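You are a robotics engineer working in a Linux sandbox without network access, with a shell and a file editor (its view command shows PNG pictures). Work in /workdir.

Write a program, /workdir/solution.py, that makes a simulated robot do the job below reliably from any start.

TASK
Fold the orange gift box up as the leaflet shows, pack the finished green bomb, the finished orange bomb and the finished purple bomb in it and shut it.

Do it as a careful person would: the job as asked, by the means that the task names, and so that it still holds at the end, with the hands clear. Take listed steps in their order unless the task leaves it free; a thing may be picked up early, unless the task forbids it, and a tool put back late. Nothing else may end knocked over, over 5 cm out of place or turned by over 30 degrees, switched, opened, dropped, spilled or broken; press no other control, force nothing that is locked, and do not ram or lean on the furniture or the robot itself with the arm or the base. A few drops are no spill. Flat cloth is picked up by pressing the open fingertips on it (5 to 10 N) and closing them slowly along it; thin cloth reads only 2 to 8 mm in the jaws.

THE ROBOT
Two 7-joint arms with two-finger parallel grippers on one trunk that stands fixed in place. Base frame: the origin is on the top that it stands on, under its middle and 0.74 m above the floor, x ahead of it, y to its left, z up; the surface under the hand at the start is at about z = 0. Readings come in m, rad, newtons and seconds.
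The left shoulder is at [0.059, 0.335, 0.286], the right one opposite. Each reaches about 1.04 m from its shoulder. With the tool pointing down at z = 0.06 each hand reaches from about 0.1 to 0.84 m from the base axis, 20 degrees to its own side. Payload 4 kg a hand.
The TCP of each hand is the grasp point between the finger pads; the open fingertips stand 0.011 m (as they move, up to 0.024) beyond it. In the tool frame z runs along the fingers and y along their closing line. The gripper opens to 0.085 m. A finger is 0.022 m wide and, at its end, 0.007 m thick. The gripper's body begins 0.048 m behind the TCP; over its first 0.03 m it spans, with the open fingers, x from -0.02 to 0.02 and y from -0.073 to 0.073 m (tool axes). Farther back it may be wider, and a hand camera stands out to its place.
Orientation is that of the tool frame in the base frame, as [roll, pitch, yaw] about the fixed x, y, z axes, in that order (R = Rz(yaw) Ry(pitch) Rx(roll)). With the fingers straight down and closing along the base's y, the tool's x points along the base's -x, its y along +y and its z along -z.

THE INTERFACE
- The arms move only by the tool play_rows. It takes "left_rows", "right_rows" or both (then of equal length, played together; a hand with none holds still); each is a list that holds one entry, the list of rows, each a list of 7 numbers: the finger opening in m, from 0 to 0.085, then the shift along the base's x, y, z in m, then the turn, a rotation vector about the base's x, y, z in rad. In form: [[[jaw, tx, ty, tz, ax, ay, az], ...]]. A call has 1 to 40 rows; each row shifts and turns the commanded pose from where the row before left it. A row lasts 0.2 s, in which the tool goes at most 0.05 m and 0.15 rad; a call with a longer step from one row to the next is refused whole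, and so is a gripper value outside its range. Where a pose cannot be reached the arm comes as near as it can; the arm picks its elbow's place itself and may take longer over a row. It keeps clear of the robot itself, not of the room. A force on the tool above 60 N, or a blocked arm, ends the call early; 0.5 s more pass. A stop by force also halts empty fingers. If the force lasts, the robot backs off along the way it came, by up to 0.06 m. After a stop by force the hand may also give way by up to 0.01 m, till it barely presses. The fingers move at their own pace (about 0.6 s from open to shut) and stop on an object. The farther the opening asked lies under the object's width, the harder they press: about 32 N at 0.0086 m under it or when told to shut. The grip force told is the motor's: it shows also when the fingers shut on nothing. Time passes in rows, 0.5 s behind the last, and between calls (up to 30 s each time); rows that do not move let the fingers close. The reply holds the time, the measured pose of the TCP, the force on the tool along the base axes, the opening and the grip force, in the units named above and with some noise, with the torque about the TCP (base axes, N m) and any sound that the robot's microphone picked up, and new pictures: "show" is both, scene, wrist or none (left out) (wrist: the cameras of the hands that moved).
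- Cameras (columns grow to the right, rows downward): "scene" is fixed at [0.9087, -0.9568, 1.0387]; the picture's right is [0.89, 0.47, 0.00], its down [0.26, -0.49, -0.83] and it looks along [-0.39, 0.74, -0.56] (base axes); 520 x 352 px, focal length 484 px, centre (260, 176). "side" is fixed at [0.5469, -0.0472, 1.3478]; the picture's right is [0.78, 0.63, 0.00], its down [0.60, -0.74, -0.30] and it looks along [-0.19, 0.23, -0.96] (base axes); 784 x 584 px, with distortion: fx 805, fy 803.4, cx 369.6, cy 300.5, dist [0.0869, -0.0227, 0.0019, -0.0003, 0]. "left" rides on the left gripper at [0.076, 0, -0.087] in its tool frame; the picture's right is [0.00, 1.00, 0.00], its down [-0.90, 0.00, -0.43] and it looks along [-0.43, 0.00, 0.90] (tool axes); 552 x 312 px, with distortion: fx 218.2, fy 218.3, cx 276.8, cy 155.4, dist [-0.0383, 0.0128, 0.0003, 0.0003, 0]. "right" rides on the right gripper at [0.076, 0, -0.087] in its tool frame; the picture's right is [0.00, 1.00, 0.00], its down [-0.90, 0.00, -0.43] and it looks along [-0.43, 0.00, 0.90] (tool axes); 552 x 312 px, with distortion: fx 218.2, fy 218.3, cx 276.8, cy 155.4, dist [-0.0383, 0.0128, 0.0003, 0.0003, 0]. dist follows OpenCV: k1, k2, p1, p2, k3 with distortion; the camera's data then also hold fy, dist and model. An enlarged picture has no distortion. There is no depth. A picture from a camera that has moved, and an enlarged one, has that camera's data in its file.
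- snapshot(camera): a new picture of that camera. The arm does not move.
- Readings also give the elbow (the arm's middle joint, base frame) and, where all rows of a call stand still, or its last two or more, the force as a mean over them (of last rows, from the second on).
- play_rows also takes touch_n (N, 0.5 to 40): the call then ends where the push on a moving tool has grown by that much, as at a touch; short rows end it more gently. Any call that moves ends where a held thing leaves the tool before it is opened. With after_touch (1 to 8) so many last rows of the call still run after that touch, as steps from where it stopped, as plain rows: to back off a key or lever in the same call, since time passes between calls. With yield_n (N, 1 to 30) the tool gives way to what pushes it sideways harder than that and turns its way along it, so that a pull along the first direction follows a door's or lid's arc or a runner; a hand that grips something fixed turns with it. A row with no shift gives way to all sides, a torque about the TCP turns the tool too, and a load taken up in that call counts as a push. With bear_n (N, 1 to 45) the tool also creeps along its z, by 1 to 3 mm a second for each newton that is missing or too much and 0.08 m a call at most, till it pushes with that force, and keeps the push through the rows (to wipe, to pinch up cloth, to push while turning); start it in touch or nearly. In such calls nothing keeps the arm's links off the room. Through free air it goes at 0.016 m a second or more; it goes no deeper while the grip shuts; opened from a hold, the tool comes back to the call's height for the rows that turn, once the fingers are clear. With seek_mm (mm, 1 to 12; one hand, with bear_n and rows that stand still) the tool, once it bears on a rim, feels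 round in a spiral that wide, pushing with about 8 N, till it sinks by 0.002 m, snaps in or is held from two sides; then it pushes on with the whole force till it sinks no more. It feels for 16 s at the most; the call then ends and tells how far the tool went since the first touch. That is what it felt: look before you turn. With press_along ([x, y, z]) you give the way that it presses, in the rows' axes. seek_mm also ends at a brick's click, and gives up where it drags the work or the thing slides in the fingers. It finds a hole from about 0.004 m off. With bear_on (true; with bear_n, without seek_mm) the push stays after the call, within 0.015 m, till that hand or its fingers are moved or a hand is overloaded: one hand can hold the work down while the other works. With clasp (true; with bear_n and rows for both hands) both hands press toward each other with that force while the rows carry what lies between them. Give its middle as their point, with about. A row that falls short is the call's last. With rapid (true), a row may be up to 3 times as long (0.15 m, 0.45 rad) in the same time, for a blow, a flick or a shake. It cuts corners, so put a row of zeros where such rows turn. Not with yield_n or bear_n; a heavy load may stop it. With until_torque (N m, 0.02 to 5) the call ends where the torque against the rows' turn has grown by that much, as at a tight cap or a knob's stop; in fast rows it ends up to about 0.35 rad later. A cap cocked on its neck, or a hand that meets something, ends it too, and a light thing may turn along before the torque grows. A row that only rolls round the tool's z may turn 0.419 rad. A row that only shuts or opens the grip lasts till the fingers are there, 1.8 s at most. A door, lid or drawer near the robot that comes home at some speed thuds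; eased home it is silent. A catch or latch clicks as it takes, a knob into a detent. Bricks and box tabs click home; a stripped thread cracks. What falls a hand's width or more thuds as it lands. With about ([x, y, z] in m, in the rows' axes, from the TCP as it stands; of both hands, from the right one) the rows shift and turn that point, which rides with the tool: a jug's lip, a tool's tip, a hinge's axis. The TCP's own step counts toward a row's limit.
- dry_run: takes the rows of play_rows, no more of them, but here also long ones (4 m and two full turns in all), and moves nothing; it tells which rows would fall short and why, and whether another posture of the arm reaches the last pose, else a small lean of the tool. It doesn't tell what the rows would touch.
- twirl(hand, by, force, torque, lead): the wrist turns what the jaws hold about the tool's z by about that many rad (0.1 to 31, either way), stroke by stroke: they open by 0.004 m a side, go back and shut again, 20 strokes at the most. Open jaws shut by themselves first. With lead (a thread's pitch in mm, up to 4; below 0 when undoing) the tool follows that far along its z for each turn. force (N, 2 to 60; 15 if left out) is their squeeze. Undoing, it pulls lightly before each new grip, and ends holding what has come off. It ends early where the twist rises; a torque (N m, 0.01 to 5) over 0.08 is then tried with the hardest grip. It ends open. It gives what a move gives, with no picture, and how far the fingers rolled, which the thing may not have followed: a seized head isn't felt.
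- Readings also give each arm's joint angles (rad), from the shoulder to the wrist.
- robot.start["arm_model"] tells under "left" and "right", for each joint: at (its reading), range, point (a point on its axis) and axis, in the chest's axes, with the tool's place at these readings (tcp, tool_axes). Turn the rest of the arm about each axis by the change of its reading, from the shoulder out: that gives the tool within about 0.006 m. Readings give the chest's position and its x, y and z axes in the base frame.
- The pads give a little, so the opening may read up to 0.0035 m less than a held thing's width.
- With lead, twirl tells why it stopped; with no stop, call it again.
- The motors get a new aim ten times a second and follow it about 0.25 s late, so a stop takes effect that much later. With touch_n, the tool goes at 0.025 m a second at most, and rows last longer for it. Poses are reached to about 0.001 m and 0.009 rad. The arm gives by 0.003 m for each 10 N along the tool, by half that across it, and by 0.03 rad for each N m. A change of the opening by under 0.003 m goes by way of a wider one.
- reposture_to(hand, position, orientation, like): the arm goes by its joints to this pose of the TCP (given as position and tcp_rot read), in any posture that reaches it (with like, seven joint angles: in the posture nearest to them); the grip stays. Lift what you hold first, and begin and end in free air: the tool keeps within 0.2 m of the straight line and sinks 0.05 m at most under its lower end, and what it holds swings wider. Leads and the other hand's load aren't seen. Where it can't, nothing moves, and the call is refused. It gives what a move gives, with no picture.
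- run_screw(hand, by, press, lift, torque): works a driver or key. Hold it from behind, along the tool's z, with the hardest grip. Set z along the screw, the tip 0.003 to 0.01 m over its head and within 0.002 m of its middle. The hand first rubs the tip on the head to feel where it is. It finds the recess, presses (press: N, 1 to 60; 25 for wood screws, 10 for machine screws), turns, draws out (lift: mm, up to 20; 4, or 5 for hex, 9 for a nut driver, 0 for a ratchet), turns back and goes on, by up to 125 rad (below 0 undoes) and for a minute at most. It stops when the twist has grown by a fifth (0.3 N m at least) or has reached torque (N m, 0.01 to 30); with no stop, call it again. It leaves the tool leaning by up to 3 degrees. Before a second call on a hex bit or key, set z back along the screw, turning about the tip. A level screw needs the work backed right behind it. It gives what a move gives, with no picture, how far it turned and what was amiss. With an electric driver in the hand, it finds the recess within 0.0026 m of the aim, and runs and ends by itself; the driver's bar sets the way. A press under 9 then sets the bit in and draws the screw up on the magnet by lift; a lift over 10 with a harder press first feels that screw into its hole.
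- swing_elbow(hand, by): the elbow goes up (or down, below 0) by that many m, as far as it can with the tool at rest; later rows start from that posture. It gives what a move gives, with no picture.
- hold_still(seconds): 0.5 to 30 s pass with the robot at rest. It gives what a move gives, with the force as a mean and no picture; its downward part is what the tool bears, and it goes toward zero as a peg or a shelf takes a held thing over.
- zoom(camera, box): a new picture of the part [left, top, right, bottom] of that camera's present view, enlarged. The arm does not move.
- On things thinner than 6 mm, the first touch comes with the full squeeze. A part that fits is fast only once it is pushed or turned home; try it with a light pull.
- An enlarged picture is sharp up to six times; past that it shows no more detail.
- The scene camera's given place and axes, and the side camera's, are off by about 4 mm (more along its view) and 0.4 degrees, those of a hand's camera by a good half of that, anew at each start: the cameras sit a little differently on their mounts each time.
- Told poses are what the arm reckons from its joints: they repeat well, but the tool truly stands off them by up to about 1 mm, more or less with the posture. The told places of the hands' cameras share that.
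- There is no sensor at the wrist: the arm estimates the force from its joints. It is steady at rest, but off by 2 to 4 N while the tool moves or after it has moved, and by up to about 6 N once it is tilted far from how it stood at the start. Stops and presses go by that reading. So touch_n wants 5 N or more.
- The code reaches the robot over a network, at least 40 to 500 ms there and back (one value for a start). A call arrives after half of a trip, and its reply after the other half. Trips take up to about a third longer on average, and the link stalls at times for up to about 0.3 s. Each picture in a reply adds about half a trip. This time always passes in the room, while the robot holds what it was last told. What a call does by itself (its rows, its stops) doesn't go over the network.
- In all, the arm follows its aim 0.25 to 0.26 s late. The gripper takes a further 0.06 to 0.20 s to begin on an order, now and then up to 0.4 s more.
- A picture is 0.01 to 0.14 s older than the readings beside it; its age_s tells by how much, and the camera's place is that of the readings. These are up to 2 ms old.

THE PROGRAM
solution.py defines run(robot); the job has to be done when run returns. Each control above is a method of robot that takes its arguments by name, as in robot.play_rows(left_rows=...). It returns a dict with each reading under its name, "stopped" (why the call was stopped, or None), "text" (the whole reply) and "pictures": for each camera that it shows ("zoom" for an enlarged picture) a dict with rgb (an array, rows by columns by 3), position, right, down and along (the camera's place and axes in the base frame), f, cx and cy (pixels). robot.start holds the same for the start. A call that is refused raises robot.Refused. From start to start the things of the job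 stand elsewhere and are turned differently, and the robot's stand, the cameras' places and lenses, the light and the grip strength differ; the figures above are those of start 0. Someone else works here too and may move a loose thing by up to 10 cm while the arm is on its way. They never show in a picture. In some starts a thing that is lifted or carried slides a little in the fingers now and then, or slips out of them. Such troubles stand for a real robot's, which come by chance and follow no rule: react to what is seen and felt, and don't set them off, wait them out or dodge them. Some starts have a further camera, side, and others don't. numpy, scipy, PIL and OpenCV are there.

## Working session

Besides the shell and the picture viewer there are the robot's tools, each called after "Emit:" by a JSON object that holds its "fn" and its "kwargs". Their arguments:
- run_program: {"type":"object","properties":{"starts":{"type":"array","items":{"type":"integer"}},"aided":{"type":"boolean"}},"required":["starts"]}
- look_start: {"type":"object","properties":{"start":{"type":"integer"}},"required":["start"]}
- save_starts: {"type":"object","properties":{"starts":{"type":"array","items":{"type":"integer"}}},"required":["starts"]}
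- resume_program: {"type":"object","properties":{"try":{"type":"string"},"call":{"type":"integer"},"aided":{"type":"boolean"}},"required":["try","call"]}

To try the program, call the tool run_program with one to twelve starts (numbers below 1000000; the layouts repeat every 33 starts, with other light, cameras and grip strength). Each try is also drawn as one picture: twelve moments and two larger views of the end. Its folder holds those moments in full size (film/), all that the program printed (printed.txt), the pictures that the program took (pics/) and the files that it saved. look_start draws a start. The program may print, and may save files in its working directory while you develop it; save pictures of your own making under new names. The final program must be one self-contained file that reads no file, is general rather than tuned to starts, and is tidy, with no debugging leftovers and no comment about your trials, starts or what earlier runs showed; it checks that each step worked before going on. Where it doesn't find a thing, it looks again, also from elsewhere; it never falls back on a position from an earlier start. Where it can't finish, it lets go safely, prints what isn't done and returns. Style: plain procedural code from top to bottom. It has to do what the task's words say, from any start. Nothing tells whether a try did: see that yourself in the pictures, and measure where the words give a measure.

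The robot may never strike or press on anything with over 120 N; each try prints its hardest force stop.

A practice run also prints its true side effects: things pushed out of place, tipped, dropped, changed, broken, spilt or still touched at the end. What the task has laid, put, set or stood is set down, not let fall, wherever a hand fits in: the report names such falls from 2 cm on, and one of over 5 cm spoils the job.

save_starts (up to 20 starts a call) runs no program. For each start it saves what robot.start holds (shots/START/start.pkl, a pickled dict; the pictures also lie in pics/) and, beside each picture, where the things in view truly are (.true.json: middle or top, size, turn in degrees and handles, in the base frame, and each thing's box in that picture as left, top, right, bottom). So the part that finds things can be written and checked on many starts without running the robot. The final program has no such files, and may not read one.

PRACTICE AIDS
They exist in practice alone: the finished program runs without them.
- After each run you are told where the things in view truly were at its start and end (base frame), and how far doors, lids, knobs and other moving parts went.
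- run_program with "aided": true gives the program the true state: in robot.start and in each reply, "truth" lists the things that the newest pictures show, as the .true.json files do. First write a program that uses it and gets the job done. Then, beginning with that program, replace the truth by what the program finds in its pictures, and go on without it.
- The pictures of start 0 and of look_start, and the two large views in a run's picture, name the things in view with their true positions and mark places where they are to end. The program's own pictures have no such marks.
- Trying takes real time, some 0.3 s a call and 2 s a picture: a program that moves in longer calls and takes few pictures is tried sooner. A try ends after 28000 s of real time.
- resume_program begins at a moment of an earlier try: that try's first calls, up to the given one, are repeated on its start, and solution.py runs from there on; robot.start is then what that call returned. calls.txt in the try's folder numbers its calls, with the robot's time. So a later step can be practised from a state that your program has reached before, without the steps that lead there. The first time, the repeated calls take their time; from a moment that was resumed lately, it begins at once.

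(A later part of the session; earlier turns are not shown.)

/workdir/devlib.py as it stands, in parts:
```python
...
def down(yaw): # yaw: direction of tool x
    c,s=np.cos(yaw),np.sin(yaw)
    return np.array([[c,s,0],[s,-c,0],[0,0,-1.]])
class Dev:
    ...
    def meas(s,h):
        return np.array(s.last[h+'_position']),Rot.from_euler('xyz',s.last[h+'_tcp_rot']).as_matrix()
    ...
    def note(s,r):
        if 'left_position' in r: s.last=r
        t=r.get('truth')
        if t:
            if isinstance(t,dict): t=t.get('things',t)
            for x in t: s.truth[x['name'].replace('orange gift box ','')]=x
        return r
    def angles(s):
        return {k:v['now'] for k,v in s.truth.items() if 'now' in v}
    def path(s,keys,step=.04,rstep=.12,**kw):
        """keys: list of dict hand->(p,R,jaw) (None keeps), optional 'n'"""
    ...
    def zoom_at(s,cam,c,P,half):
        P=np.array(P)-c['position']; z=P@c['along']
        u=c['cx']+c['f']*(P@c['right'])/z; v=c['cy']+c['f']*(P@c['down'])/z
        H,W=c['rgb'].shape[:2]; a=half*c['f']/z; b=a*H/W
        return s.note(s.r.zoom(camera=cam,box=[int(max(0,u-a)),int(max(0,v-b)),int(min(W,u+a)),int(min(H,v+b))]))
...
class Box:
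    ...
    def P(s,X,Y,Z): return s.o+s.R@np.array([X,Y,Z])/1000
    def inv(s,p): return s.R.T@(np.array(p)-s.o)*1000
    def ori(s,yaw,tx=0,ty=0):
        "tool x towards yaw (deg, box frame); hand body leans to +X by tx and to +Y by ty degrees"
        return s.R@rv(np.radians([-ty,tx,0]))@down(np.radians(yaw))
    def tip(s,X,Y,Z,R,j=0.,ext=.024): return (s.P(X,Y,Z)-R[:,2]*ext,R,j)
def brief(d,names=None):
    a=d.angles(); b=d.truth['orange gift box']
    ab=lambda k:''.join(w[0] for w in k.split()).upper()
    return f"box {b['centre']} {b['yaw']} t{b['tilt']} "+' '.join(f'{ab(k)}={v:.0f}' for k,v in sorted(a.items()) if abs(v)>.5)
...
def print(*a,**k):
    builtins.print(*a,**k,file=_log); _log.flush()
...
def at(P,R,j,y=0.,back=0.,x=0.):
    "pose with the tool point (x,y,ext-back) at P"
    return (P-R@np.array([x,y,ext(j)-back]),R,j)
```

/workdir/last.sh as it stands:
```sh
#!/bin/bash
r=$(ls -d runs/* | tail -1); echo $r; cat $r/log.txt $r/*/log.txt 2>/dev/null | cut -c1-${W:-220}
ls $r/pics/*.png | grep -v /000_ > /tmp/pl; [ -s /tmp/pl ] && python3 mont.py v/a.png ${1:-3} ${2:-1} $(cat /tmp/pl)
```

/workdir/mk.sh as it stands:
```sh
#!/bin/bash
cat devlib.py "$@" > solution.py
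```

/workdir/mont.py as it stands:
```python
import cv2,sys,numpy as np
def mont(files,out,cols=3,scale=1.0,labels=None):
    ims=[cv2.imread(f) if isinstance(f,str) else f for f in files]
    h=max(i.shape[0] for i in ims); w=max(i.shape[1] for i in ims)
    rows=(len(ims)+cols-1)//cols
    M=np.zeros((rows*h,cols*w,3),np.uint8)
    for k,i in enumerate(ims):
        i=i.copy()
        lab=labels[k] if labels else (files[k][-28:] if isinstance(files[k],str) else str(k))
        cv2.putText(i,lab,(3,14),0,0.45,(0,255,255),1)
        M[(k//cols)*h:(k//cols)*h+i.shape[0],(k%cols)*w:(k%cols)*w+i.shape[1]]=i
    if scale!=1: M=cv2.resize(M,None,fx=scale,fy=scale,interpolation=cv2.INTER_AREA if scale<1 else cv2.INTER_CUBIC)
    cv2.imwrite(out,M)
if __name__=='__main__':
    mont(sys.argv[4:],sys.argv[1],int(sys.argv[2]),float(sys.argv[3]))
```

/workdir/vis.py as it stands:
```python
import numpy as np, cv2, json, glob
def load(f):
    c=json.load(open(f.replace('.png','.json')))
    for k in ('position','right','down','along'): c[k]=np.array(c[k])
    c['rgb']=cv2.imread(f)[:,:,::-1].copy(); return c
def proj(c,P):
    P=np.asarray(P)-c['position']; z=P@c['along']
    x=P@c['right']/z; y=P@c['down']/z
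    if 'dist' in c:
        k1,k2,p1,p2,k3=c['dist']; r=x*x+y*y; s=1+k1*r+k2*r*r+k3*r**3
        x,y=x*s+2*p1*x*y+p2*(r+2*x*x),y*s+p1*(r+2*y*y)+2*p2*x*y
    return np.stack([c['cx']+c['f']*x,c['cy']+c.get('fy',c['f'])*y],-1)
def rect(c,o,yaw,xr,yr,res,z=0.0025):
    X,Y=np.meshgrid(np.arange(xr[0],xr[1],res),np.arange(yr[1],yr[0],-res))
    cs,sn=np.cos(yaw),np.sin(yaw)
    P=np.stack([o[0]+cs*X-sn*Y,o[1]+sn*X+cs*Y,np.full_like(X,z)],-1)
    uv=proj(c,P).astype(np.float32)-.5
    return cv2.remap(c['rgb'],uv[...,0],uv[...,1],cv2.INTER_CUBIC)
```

View /workdir/v/b.png

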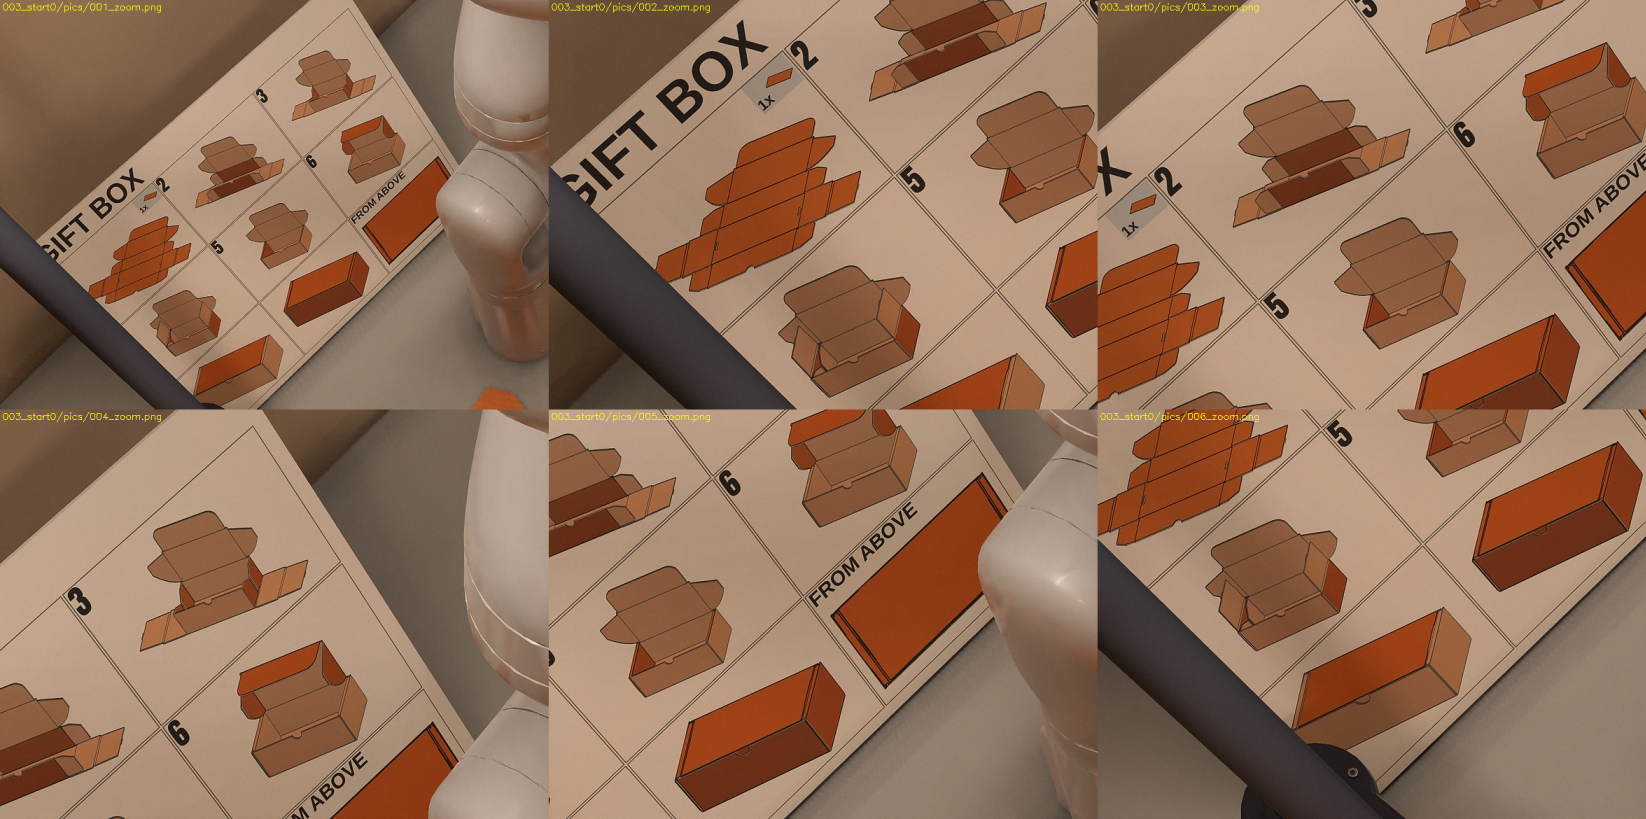

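```bash
cd /workdir && cat > e4.py <<'E'
def run(robot):
    d=Dev(robot); b=Box(.344,-.1855,np.radians(91))
    def tp(h): 
        p,R=d.meas(h); return b.inv(p+R@[-.011 if h=='right' else 0,0,.024]).round(1)
    def rep(t,h='right'): print(t,tp(h),d.last[h+'_contact_force'],brief(d))
    cs=robot.start['pictures']['scene']
    RL=b.ori(0,25,15); X=-30
    O=lambda f:b.ori(-90,0,-f)
    C=lambda X,Y,Z,f=0:{'right':at(b.P(X,Y,Z),O(f),0,x=-.011)}
    d.path([{'left':([.35,.3,.3],None,0.),'right':(None,down(1.5),0.)},{'left':b.tip(X+80,35,150,RL),**C(X,-130,100)},{'left':b.tip(X+30,32,15,RL),**C(X,-125,15)}])
    d.path([{'left':b.tip(X+30,32,-10,RL),'step':.002}],touch_n=6)
    d.note(robot.play_rows(left_rows=[[[0]*7]*6],bear_n=35,bear_on=True,press_along=[0,0,-1])); rep('press','left')
    d.path([{**C(X,-125,-10,-2),'step':.002}],touch_n=6); rep('touchR')
    z0=tp('right')[2]
    A=lambda a,r,f=0,dz=0:C(X,-51-r*np.cos(np.radians(a)),z0+dz+r*np.sin(np.radians(a)),f)
    d.path([{**C(X,-124,z0-3,-2),'n':2},{**C(X,-113,z0-3,-2),'n':4}]); rep(' push')
    d.path([A(a,62) for a in range(2,46,2)]); rep('lift45')
    d.path([A(a,62) for a in range(44,19,-3)]+[A(18,70),A(15,80)]); rep(' rel')
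    def Q(a):
        c,s=np.cos(np.radians(a)),np.sin(np.radians(a))
        if a<=90: return C(X,-51-68*c-1.2*s,max(3,68*s-14))
        return C(X,-51-54*c-1.2*s,1.2+54*s-1.2*c)
    for top,wait in ((90,0),(90,0),(90,25),(90,0),(-30,0),(-10,0),(90,0),(135,0),(150,0),(160,0),(170,0),(178,0)):
        a0=d.angles()['front wall']
        if top<0:
            a=-top; c,s=np.cos(np.radians(a)),np.sin(np.radians(a))
            d.path([C(X,-125,90),C(X,-70,90),C(X,-51-50*c+22,1.2+50*s+1.2)]); rep(f'reverse{a}')
            d.path([C(X,-70,90)]); rep(' back'); d.path([C(X,-125,90)]); continue
        ks=[Q(a) for a in np.arange(a0,top+.1,(top-a0)/14)]
        d.path([C(X,-130,max(3,68*np.sin(np.radians(a0))-14))]+ks)
        if wait: d.note(robot.hold_still(seconds=wait))
        rep(f'fold{top} wait{wait}')
        if top>=160: d.zoom_at('scene',cs,b.P(-90,-30,10),.08)
        d.path(ks[::-1]+[C(X,-125,30)]); rep(' back')
    d.zoom_at('scene',cs,b.P(0,-30,10),.2)
E
./mk.sh e4.py
```

```text
(no output)
```

Emit:
{"fn": "run_program", "kwargs": {"starts": [7], "aided": true}}

```text
start 7: the program ran to its end; ended at 136 s after 38 calls; force stops 0; side effects: giftbox is still touched; picture: runs/013_start7/film.png
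truly, at the start (base frame, m): orange gift box middle [0.344, -0.185, 0.001], turned 91.0 degrees; finished green bomb middle [0.198, 0.213, 0.038], turned -178.0 degrees; orange gift box inside top [0.34, -0.185, 0.003], turned 91.0 degrees; finished orange bomb middle [0.185, 0.124, 0.038], turned 160.0 degrees; finished purple bomb middle [0.173, 0.035, 0.038], turned 177.0 degrees; orange gift box front wall middle [0.429, -0.184, 0.001], turned to 0.0 degrees (shut 90.0, open 0.0); orange gift box left front ear middle [0.429, -0.311, 0.001], turned to -0.0 degrees (shut 90.0, open 0.0); orange gift box left outer wall middle [0.346, -0.327, 0.001], turned to -0.0 degrees (shut 90.0, open 0.0); orange gift box back wall middle [0.258, -0.187, 0.001], turned to -0.0 degrees (shut 90.0, open 0.0); orange gift box right front ear middle [0.426, -0.057, 0.001], turned to -0.0 degrees (shut 90.0, open 0.0); orange gift box left wall top middle [0.346, -0.364, 0.001], turned to -0.0 degrees (shut 90.0, open 0.0); orange gift box left back ear middle [0.262, -0.313, 0.001], turned to 0.0 degrees (shut 90.0, open 0.0); orange gift box right outer wall middle [0.342, -0.044, 0.001], turned to -0.0 degrees (shut 90.0, open 0.0); orange gift box right inner wall middle [0.341, 0.029, 0.001], turned to -0.0 degrees (shut 90.0, open 0.0); orange gift box left inner wall middle [0.347, -0.4, 0.001], turned to -0.0 degrees (shut 90.0, open 0.0); orange gift box right wall top middle [0.341, -0.007, 0.001], turned to -0.0 degrees (shut 90.0, open 0.0)
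truly, at the end (base frame, m): orange gift box middle [0.344, -0.19, 0.001], turned 91.0 degrees; finished green bomb middle [0.198, 0.213, 0.038], turned -178.0 degrees; orange gift box inside top [0.34, -0.19, 0.003], turned 91.0 degrees; finished orange bomb middle [0.185, 0.124, 0.038], turned 160.0 degrees; finished purple bomb middle [0.173, 0.035, 0.038], turned 177.0 degrees; orange gift box back wall middle [0.259, -0.191, 0.001], turned to 0.1 degrees (shut 90.0, open 0.0); orange gift box front wall middle [0.394, -0.189, 0.035], turned to 92.4 degrees (shut 90.0, open 0.0); orange gift box left front ear middle [0.41, -0.311, 0.035], turned to -39.3 degrees (shut 90.0, open 0.0); orange gift box right back ear middle [0.259, -0.064, 0.001], turned to 0.1 degrees (shut 90.0, open 0.0); orange gift box lid middle [0.175, -0.192, 0.001], turned to -0.0 degrees (shut 90.0, open 0.0); orange gift box right outer wall middle [0.343, -0.048, 0.001], turned to 0.0 degrees (shut 90.0, open 0.0); orange gift box left back ear middle [0.262, -0.317, 0.001], turned to 0.1 degrees (shut 90.0, open 0.0); orange gift box right front ear middle [0.407, -0.067, 0.035], turned to -39.3 degrees (shut 90.0, open 0.0); orange gift box left outer wall middle [0.346, -0.331, 0.001], turned to 0.0 degrees (shut 90.0, open 0.0); orange gift box right wall top middle [0.342, -0.011, 0.001], turned to -0.0 degrees (shut 90.0, open 0.0); orange gift box right lid wing middle [0.174, -0.069, 0.001], turned to -0.0 degrees (shut 90.0, open 0.0)
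truly, parts that move: orange gift box front wall turns from 90 (shut) to 0 (open) degrees: 0 at the start, 0 to 163.2 on the way, 92.4 at the end; orange gift box left front ear turns from 90 (shut) to 0 (open) degrees: -0 at the start, -77.1 to -0 on the way, -39.3 at the end; orange gift box left outer wall turns from 90 (shut) to 0 (open) degrees: -0 at the start, -0 to -0 on the way, 0 at the end; orange gift box back wall turns from 90 (shut) to 0 (open) degrees: -0 at the start, -0 to 0.1 on the way, 0.1 at the end; orange gift box right front ear turns from 90 (shut) to 0 (open) degrees: -0 at the start, -77.1 to -0 on the way, -39.3 at the end; orange gift box left wall top turns from 90 (shut) to 0 (open) degrees: -0 at the start, -0 to -0 on the way, -0 at the end; orange gift box left back ear turns from 90 (shut) to 0 (open) degrees: 0 at the start, 0 to 0.1 on the way, 0.1 at the end; orange gift box right outer wall turns from 90 (shut) to 0 (open) degrees: -0 at the start, -0 to -0 on the way, 0 at the end
```

```bash
cd /workdir && ./last.sh 2 1
```

```text
runs/013_start7
STOP stopped in row 7 (left hand): the force on the tool changed by as much
press [ 0.3 30.9  7.1] [-3.3, 7.8, 33.5] box [0.344, -0.186, 0.001] 91.0 t0 
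STOP stopped in row 11 (right hand): the force on the tool changed by as mu
touchR [ -28.9 -125.8   -0.5] [-0.7, -1.4, 1.5] box [0.344, -0.186, 0.001] 91.0 t0 
 push [ -30.6 -119.3   -0.5] [7.8, -1.4, 1.4] box [0.344, -0.187, 0.001] 91.0 t0 
lift45 [ -31.3 -102.1   45.2] [9.6, -1.7, 2.2] box [0.344, -0.187, 0.001] 91.0 t0 FW=41
 rel [ -30.2 -128.3   20.5] [-2.0, -2.0, -0.7] box [0.344, -0.187, 0.001] 91.0 t0 FW=18
fold90 wait0 [-30.2 -53.4  54.3] [3.4, -1.1, 0.3] box [0.344, -0.187, 0.001] 91.0 t0 FW=89
 back [ -30.2 -125.    30.5] [-0.3, -1.1, -1.1] box [0.344, -0.188, 0.001] 91.0 t0 FW=43
fold90 wait0 [-30.9 -52.2  55.2] [3.2, -0.7, -1.9] box [0.344, -0.188, 0.001] 91.0 t0 FW=90
 back [ -30.5 -125.1   29.9] [-1.9, -0.1, -0.3] box [0.344, -0.188, 0.001] 91.0 t0 FW=46
fold90 wait25 [-30.7 -52.3  55. ] [2.7, -2.0, -1.0] box [0.344, -0.189, 0.001] 91.0 t0 FW=90
 back [ -30.  -125.    29.9] [-0.1, -1.4, -1.3] box [0.344, -0.189, 0.001] 91.0 t0 FW=52
fold90 wait0 [-30.3 -52.8  54.1] [2.1, -0.8, -0.2] box [0.344, -0.189, 0.001] 91.0 t0 FW=90
 back [ -30.4 -125.    29.9] [-1.7, -0.4, 0.3] box [0.344, -0.189, 0.001] 91.0 t0 FW=52
reverse30 [-29.9 -72.   27.3] [-2.0, 0.1, 1.7] box [0.344, -0.189, 0.001] 91.0 t0 FW=30
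 back [-29.9 -69.9  90. ] [-0.7, -1.2, -0.8] box [0.344, -0.189, 0.001] 91.0 t0 FW=41
reverse10 [-30.9 -78.2  11.4] [0.3, -1.2, 3.2] box [0.344, -0.189, 0.001] 91.0 t0 FW=11
 back [-30.  -69.4  90.2] [0.9, -0.4, -0.8] box [0.344, -0.189, 0.001] 91.0 t0 FW=28
fold90 wait0 [-30.2 -53.1  53.9] [2.3, -1.0, -0.2] box [0.344, -0.189, 0.001] 91.0 t0 FW=89
 back [ -29.9 -124.8   30.2] [-0.3, -0.5, 0.4] box [0.344, -0.189, 0.001] 91.0 t0 FW=44
fold135 wait0 [-30.1 -14.1  40.9] [3.8, 0.9, 1.8] box [0.344, -0.189, 0.001] 91.0 t0 FW=134
 back [ -30.9 -125.4   30. ] [-1.6, -1.1, 0.5] box [0.344, -0.189, 0.001] 91.0 t0 FW=68
fold150 wait0 [-30.4  -7.4  33.4] [4.4, -2.7, 10.3] box [0.344, -0.189, 0.001] 91.0 t0 FW=144 LFE=-14 RFE=-14
 back [ -30.8 -125.5   29.4] [0.1, -0.4, 0.5] box [0.344, -0.19, 0.001] 91.0 t0 FW=76 LFE=-5 RFE=-5
fold160 wait0 [-30.   -4.3  28.1] [3.3, -2.6, 18.5] box [0.344, -0.19, 0.001] 91.0 t0 FW=150 LFE=-30 RFE=-30
 back [ -29.8 -125.4   29.6] [-1.4, -1.8, 0.2] box [0.344, -0.19, 0.001] 91.0 t0 FW=82 LFE=-20 RFE=-20
fold170 wait0 [-30.3  -0.8  19.6] [-0.2, -10.9, 37.5] box [0.344, -0.19, 0.001] 91.0 t0 FW=161 LFE=-70 RFE=-70
 back [ -30.1 -125.9   29.7] [-0.9, -1.4, 0.2] box [0.344, -0.19, 0.001] 91.0 t0 FW=88 LFE=-35 RFE=-35
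fold178 wait0 [-30.6  -1.   16.5] [1.1, -5.9, 29.4] box [0.344, -0.19, 0.001] 91.0 t0 FW=163 LFE=-77 RFE=-77
 back [ -30.  -125.5   30.1] [-1.5, -1.8, -0.3] box [0.344, -0.19, 0.001] 91.0 t0 FW=92 LFE=-39 RFE=-39
```

```bash
cd /workdir
cat lay.py; python3 lay.py; ls -lt v | head -3
```

```text
import json,sys,glob,pickle
for s in range(40):
    d={}
    for f in glob.glob(f'shots/{s}/pics/*.true.json'):
        for t in json.load(open(f))['things']:
            t.pop('box',None); d[t['name']]=t
    st=pickle.load(open(f'shots/{s}/start.pkl','rb'))
    b=d.get('orange gift box',{}); g=d.get('gift board',{})
    print(s,b.get('centre'),b.get('size'),b.get('yaw'),'board',g.get('centre'),g.get('yaw'),[d.get(f'finished {c} bomb',{}).get('centre') for c in ('green','orange','purple')],list(st['pictures'])[3:],st['arm_model']['left']['point'][0],st['chest position'], [k for k in d if 'box' not in k and 'bomb' not in k and 'board' not in k])
0 [0.319, 0.187, 0.001] [0.214, 0.102, 0.002] 115.0 board None None [[0.327, 0.549, 0.038], [0.24, 0.574, 0.038], [0.154, 0.599, 0.038]] ['side'] [0.06, 0.33, -0.1283] [0.0, 0.0001, 0.2859] []
1 [0.263, -0.156, 0.001] [0.214, 0.102, 0.002] 58.0 board [0.242, 0.231, 0.006] 22.0 [[0.276, 0.148, 0.038], [0.242, 0.231, 0.038], [0.208, 0.314, 0.038]] ['side'] [0.06, 0.33, -0.1283] [-0.0001, 0.0001, 0.2858] []
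2 [0.229, -0.287, 0.001] [0.214, 0.102, 0.002] 95.0 board [0.264, 0.177, 0.006] -78.0 [[0.176, 0.159, 0.038], [0.264, 0.177, 0.038], [0.352, 0.196, 0.038]] ['side'] [0.06, 0.33, -0.1283] [0.0, -0.0001, 0.2859] []
3 [0.397, -0.177, 0.001] [0.214, 0.102, 0.002] 58.0 board [0.285, 0.259, 0.006] 53.0 [[0.357, 0.205, 0.038], [0.285, 0.259, 0.038], [0.213, 0.314, 0.038]] ['side'] [0.06, 0.33, -0.1283] [-0.0002, 0.0, 0.2858] []
4 [0.291, -0.233, 0.001] [0.214, 0.102, 0.002] 76.0 board [0.313, 0.231, 0.006] -55.0 [[0.239, 0.179, 0.038], [0.313, 0.231, 0.038], [0.386, 0.283, 0.038]] ['side'] [0.06, 0.33, -0.1283] [-0.0001, -0.0, 0.2857] []
5 [0.339, 0.11, 0.001] [0.214, 0.102, 0.002] 88.0 board [0.249, 0.551, 0.006] 68.0 [[0.333, 0.518, 0.038], [0.249, 0.551, 0.038], [0.166, 0.584, 0.038]] ['side'] [0.06, 0.33, -0.1283] [0.0, 0.0002, 0.2857] []
6 [0.31, -0.227, 0.001] [0.214, 0.102, 0.002] 61.0 board [0.303, 0.245, 0.006] 86.0 [[0.393, 0.239, 0.038], [0.303, 0.245, 0.038], [0.213, 0.252, 0.038]] ['side'] [0.06, 0.33, -0.1283] [0.0001, -0.0, 0.2859] []
7 [0.344, -0.185, 0.001] [0.214, 0.102, 0.002] 91.0 board None None [[0.198, 0.213, 0.038], [0.185, 0.124, 0.038], [0.173, 0.035, 0.038]] ['side'] [0.06, 0.33, -0.1283] [0.0002, -0.0001, 0.2859] []
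8 [0.363, -0.229, 0.001] [0.214, 0.102, 0.002] 93.0 board [0.319, 0.19, 0.006] 82.0 [[0.409, 0.178, 0.038], [0.319, 0.19, 0.038], [0.23, 0.202, 0.038]] ['side'] [0.06, 0.33, -0.1283] [-0.0, -0.0001, 0.2857] []
9 [0.231, -0.212, 0.001] [0.214, 0.102, 0.002] 112.0 board [0.313, 0.204, 0.006] 107.0 [[0.399, 0.231, 0.038], [0.313, 0.204, 0.038], [0.227, 0.177, 0.038]] ['side'] [0.06, 0.33, -0.1283] [-0.0, 0.0001, 0.2859] []
10 [0.182, -0.135, 0.001] [0.214, 0.102, 0.002] 119.0 board [0.202, 0.212, 0.006] -176.0 [[0.196, 0.302, 0.038], [0.202, 0.212, 0.038], [0.207, 0.122, 0.038]] ['side'] [0.06, 0.33, -0.1283] [-0.0001, 0.0, 0.286] []
11 [0.246, -0.229, 0.001] [0.214, 0.102, 0.002] 49.0 board [0.262, 0.19, 0.006] 68.0 [[0.345, 0.156, 0.038], [0.262, 0.19, 0.038], [0.178, 0.223, 0.038]] ['side'] [0.06, 0.33, -0.1283] [0.0001, -0.0, 0.2861] []
12 [0.285, -0.223, 0.001] [0.214, 0.102, 0.002] 134.0 board [0.327, 0.245, 0.006] 44.0 [[0.389, 0.18, 0.038], [0.327, 0.245, 0.038], [0.264, 0.31, 0.038]] ['side'] [0.06, 0.33, -0.1283] [-0.0001, 0.0, 0.2856] []
13 [0.309, -0.044, 0.001] [0.214, 0.102, 0.002] 117.0 board [0.307, 0.317, 0.006] -179.0 [[0.306, 0.407, 0.038], [0.307, 0.317, 0.038], [0.308, 0.227, 0.038]] ['side'] [0.06, 0.33, -0.1283] [-0.0001, 0.0002, 0.2858] []
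14 [0.204, -0.101, 0.001] [0.214, 0.102, 0.002] 58.0 board [0.451, 0.131, 0.006] -140.0 [[0.392, 0.2, 0.038], [0.451, 0.131, 0.038], [0.509, 0.063, 0.038]] ['side'] [0.06, 0.33, -0.1283] [-0.0001, -0.0, 0.2858] []
15 [0.275, -0.306, 0.001] [0.214, 0.102, 0.002] 68.0 board None None [[0.204, 0.135, 0.038], [0.119, 0.164, 0.038], [0.034, 0.193, 0.038]] ['side'] [0.06, 0.33, -0.1283] [-0.0, 0.0, 0.2858] []
16 [0.305, -0.148, 0.001] [0.214, 0.102, 0.002] 85.0 board [0.276, 0.286, 0.006] 152.0 [[0.319, 0.365, 0.038], [0.276, 0.286, 0.038], [0.233, 0.207, 0.038]] ['side'] [0.06, 0.33, -0.1283] [-0.0001, 0.0, 0.2856] []
17 [0.243, -0.214, 0.001] [0.214, 0.102, 0.002] 109.0 board [0.321, 0.233, 0.006] -2.0 [[0.318, 0.143, 0.038], [0.321, 0.233, 0.038], [0.324, 0.323, 0.038]] ['side'] [0.06, 0.33, -0.1283] [-0.0001, -0.0, 0.2858] []
18 [0.138, 0.099, 0.001] [0.214, 0.102, 0.002] -89.0 board [0.241, -0.305, 0.006] 166.0 [[0.263, -0.218, 0.038], [0.241, -0.305, 0.038], [0.219, -0.392, 0.038]] ['side'] [0.06, 0.33, -0.1283] [-0.0001, -0.0001, 0.2859] []
19 [0.272, -0.184, 0.001] [0.214, 0.102, 0.002] 61.0 board [0.354, 0.22, 0.006] -169.0 [[0.336, 0.308, 0.038], [0.354, 0.22, 0.038], [0.371, 0.132, 0.038]] ['side'] [0.06, 0.33, -0.1283] [0.0002, 0.0001, 0.2859] []
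20 [0.262, -0.105, 0.001] [0.214, 0.102, 0.002] 122.0 board [0.239, 0.299, 0.006] 173.0 [[0.251, 0.388, 0.038], [0.239, 0.299, 0.038], [0.228, 0.21, 0.038]] ['side'] [0.06, 0.33, -0.1283] [0.0002, -0.0001, 0.2857] []
21 [0.296, 0.146, 0.001] [0.214, 0.102, 0.002] 101.0 board [0.261, 0.543, 0.006] -127.0 [[0.189, 0.597, 0.038], [0.261, 0.543, 0.038], [0.333, 0.489, 0.038]] ['side'] [0.06, 0.33, -0.1283] [-0.0001, -0.0001, 0.2859] []
22 [0.247, -0.147, 0.001] [0.214, 0.102, 0.002] 120.0 board [0.22, 0.236, 0.006] 179.0 [[0.221, 0.326, 0.038], [0.22, 0.236, 0.038], [0.219, 0.146, 0.038]] ['side'] [0.06, 0.33, -0.1283] [-0.0001, -0.0001, 0.2859] []
23 [0.29, 0.143, 0.001] [0.214, 0.102, 0.002] 70.0 board [0.184, 0.553, 0.006] -103.0 [[0.096, 0.574, 0.038], [0.184, 0.553, 0.038], [0.271, 0.532, 0.038]] ['side'] [0.06, 0.33, -0.1283] [0.0, -0.0, 0.2861] []
24 [0.352, -0.108, 0.001] [0.214, 0.102, 0.002] 115.0 board [0.294, 0.227, 0.006] 115.0 [[0.375, 0.265, 0.038], [0.294, 0.227, 0.038], [0.212, 0.19, 0.038]] ['side'] [0.06, 0.33, -0.1283] [0.0002, -0.0, 0.2857] []
25 [0.168, -0.054, 0.001] [0.214, 0.102, 0.002] 68.0 board [0.395, 0.175, 0.006] 13.0 [[0.414, 0.087, 0.038], [0.395, 0.175, 0.038], [0.375, 0.263, 0.038]] ['side'] [0.06, 0.33, -0.1283] [-0.0001, -0.0001, 0.2858] []
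26 [0.182, -0.082, 0.001] [0.214, 0.102, 0.002] -151.0 board [0.204, 0.344, 0.006] -174.0 [[0.195, 0.433, 0.038], [0.204, 0.344, 0.038], [0.213, 0.254, 0.038]] ['side'] [0.06, 0.33, -0.1283] [0.0, -0.0001, 0.2858] []
27 [0.312, -0.199, 0.001] [0.214, 0.102, 0.002] 120.0 board [0.14, 0.179, 0.006] -94.0 [[0.05, 0.186, 0.038], [0.14, 0.179, 0.038], [0.23, 0.173, 0.038]] ['side'] [0.06, 0.33, -0.1283] [0.0, -0.0001, 0.2858] []
28 [0.175, -0.195, 0.001] [0.214, 0.102, 0.002] 59.0 board [0.38, 0.246, 0.006] -131.0 [[0.312, 0.305, 0.038], [0.38, 0.246, 0.038], [0.449, 0.188, 0.038]] ['side'] [0.06, 0.33, -0.1283] [0.0, 0.0001, 0.2858] []
29 [0.231, -0.112, 0.001] [0.214, 0.102, 0.002] 67.0 board [0.38, 0.22, 0.006] -141.0 [[0.323, 0.29, 0.038], [0.38, 0.22, 0.038], [0.437, 0.151, 0.038]] ['side'] [0.06, 0.33, -0.1283] [0.0002, 0.0001, 0.2859] []
30 [0.141, 0.08, 0.001] [0.214, 0.102, 0.002] -81.0 board None None [[0.27, -0.258, 0.038], [0.249, -0.346, 0.038], [0.229, -0.433, 0.038]] ['side'] [0.06, 0.33, -0.1283] [-0.0001, -0.0001, 0.2859] []
31 [0.252, -0.091, 0.001] [0.214, 0.102, 0.002] 78.0 board None None [[-0.002, 0.159, 0.038], [0.086, 0.178, 0.038], [0.174, 0.196, 0.038]] ['side'] [0.06, 0.33, -0.1283] [0.0001, 0.0002, 0.2858] []
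32 [0.316, -0.106, 0.001] [0.214, 0.102, 0.002] 67.0 board [0.279, 0.338, 0.006] -149.0 [[0.232, 0.415, 0.038], [0.279, 0.338, 0.038], [0.325, 0.261, 0.038]] ['side'] [0.06, 0.33, -0.1283] [0.0001, 0.0001, 0.2857] []
33 [0.319, 0.187, 0.001] [0.214, 0.102, 0.002] 115.0 board [0.24, 0.574, 0.006] 74.0 [[0.327, 0.549, 0.038], [0.24, 0.574, 0.038], [0.154, 0.599, 0.038]] ['side'] [0.06, 0.33, -0.1283] [-0.0, -0.0001, 0.2858] []
34 [0.263, -0.156, 0.001] [0.214, 0.102, 0.002] 58.0 board [0.242, 0.231, 0.006] 22.0 [[0.276, 0.148, 0.038], [0.242, 0.231, 0.038], [0.207, 0.314, 0.038]] ['side'] [0.06, 0.33, -0.1283] [-0.0001, -0.0, 0.2859] []
35 [0.229, -0.287, 0.001] [0.214, 0.102, 0.002] 95.0 board [0.264, 0.177, 0.006] -78.0 [[0.176, 0.159, 0.038], [0.264, 0.177, 0.038], [0.352, 0.196, 0.038]] ['side'] [0.06, 0.33, -0.1283] [-0.0, 0.0, 0.286] []
36 [0.397, -0.177, 0.001] [0.214, 0.102, 0.002] 58.0 board [0.285, 0.259, 0.006] 53.0 [[0.357, 0.205, 0.038], [0.285, 0.259, 0.038], [0.213, 0.314, 0.038]] ['side'] [0.06, 0.33, -0.1283] [-0.0002, -0.0, 0.2857] []
37 [0.291, -0.233, 0.001] [0.214, 0.102, 0.002] 76.0 board [0.313, 0.231, 0.006] -55.0 [[0.239, 0.179, 0.038], [0.313, 0.231, 0.038], [0.386, 0.283, 0.038]] ['side'] [0.06, 0.33, -0.1283] [-0.0, -0.0001, 0.2858] []
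38 [0.339, 0.11, 0.001] [0.214, 0.102, 0.002] 88.0 board [0.249, 0.551, 0.006] 68.0 [[0.333, 0.518, 0.038], [0.249, 0.551, 0.038], [0.166, 0.584, 0.038]] ['side'] [0.06, 0.33, -0.1283] [0.0001, 0.0001, 0.2858] []
39 [0.31, -0.227, 0.001] [0.214, 0.102, 0.002] 61.0 board [0.303, 0.245, 0.006] 86.0 [[0.393, 0.239, 0.038], [0.303, 0.245, 0.038], [0.213, 0.252, 0.038]] ['side'] [0.06, 0.33, -0.1283] [0.0001, 0.0, 0.2858] []
total 4592
-rw-r--r-- 1 agent agent 1081951 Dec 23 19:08 a.png
-rw-r--r-- 1 agent agent 1817624 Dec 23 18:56 b.png
```

```bash
cd /workdir && cat > maps.py <<'E'
import numpy as np,cv2,json
from vis import *
from mont import mont
ims=[]
res=.004
for s in range(33):
    c=load(f'shots/{s}/pics/000_side.png')
    # picture: up = +x, left = +y
    im=rect(c,(0,0),-np.pi/2,(-.72,.62),(-.2,.66),res,z=0)[:,:,::-1].copy()
    im=np.clip(im*(150/np.percentile(im,80)),0,255).astype(np.uint8)
    px=lambda x,y:(int((-y+.72)/res),int((.66-x)/res))
    for p,r in (((0,0),.05),((.06,.33),.046),((.06,-.33),.046)): cv2.circle(im,px(*p),int(r/res),(0,255,0),1)
    for x in (.3,.4,.5): cv2.line(im,px(x,.72),px(x,.66),(255,255,0),1); cv2.line(im,px(x,-.62),px(x,-.56),(255,255,0),1)
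    ims.append(im)
mont(ims,'v/maps.png',6,1,[str(i) for i in range(33)])
E
python3 maps.py
```

```text
(no output)
```

View /workdir/v/maps.png

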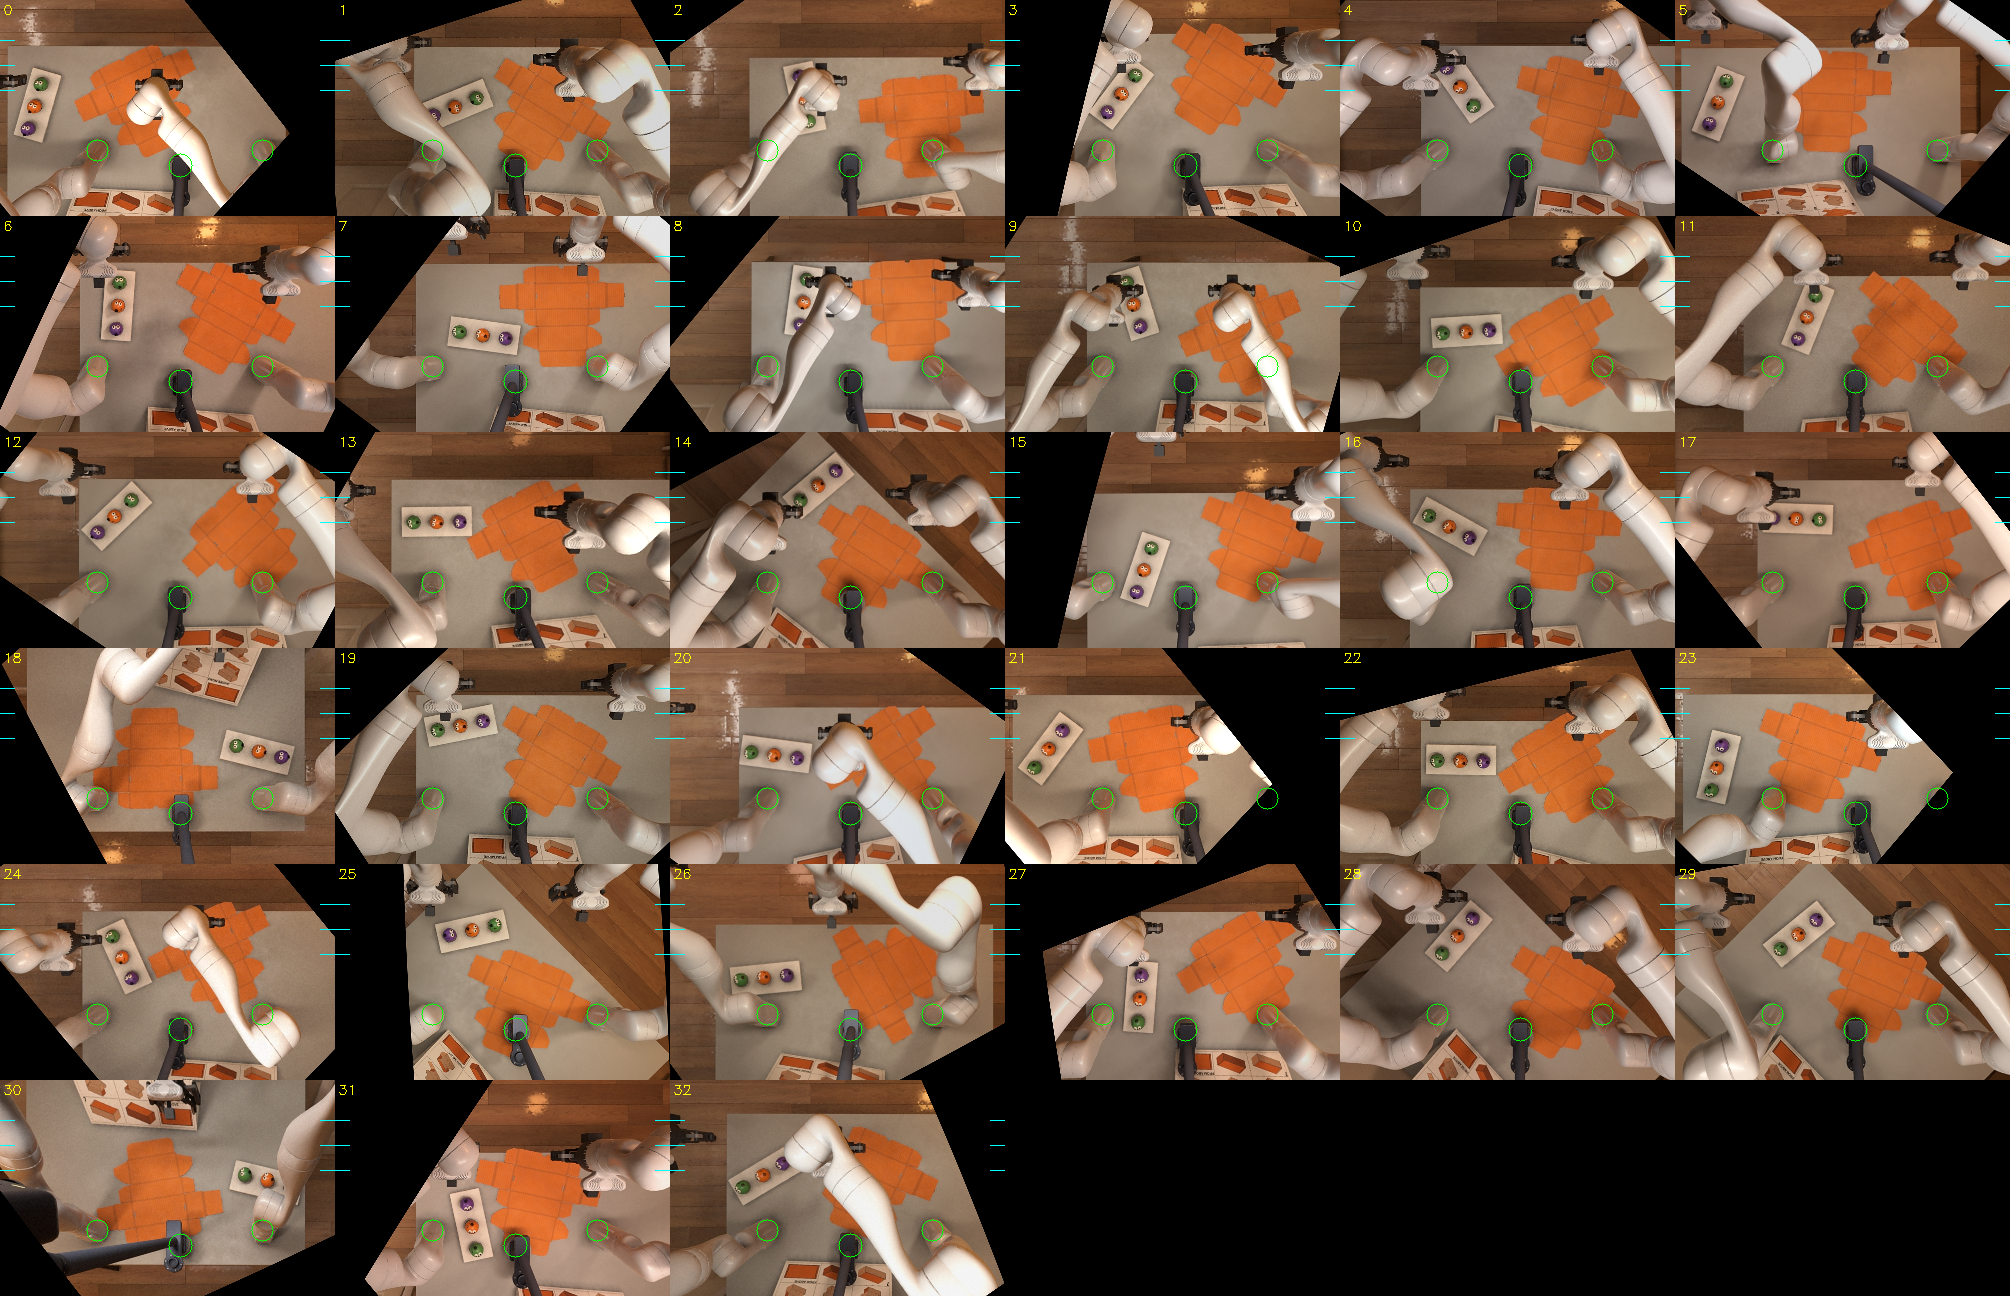

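```bash
cd /workdir && cat > t.py <<'E'
import numpy as np,cv2
from vis import *
from mont import mont
ims=[]
for f,P,yaw,ax in (('002',[0.3998,-0.199,0.1008],1.26,'y'),('005',[0.3998,-0.199,0.1008],1.26,'y'),('007',[0.4,-0.1995,0.1003],-0.307,'x')):
    c=load(f'runs/012_start7/pics/{f}_zoom.png')
    v=np.array(P)-c['position']; a=np.arctan2(v[1],v[0]); u=np.array([np.sin(a),-np.cos(a),0])
    U,Z=np.meshgrid(np.arange(-120,120,.5),np.arange(260,-20,-.5))
    Q=np.array(P)+U[...,None]/1000*u+(Z[...,None]/1000-.024)*[0,0,1]
    uv=proj(c,Q).astype(np.float32)-.5
    im=cv2.remap(c['rgb'],uv[...,0],uv[...,1],cv2.INTER_CUBIC)[:,:,::-1]
    im=(255*(im/255)**.55).astype(np.uint8).copy()
    o=im.copy()
    for z in range(0,260,20): cv2.line(o,(0,(260-z)*2),(480,(260-z)*2),(0,255,0),1); cv2.putText(im,str(z),(0,(260-z)*2-2),0,.35,(255,255,0))
    for x in range(-100,101,20): cv2.line(o,((x+120)*2,0),((x+120)*2,560),(0,255,0),1)
    ims.append(cv2.addWeighted(im,.8,o,.2,0))
mont(ims,'v/b.png',3,1)
E
python3 t.py
```

```text
(no output)
```

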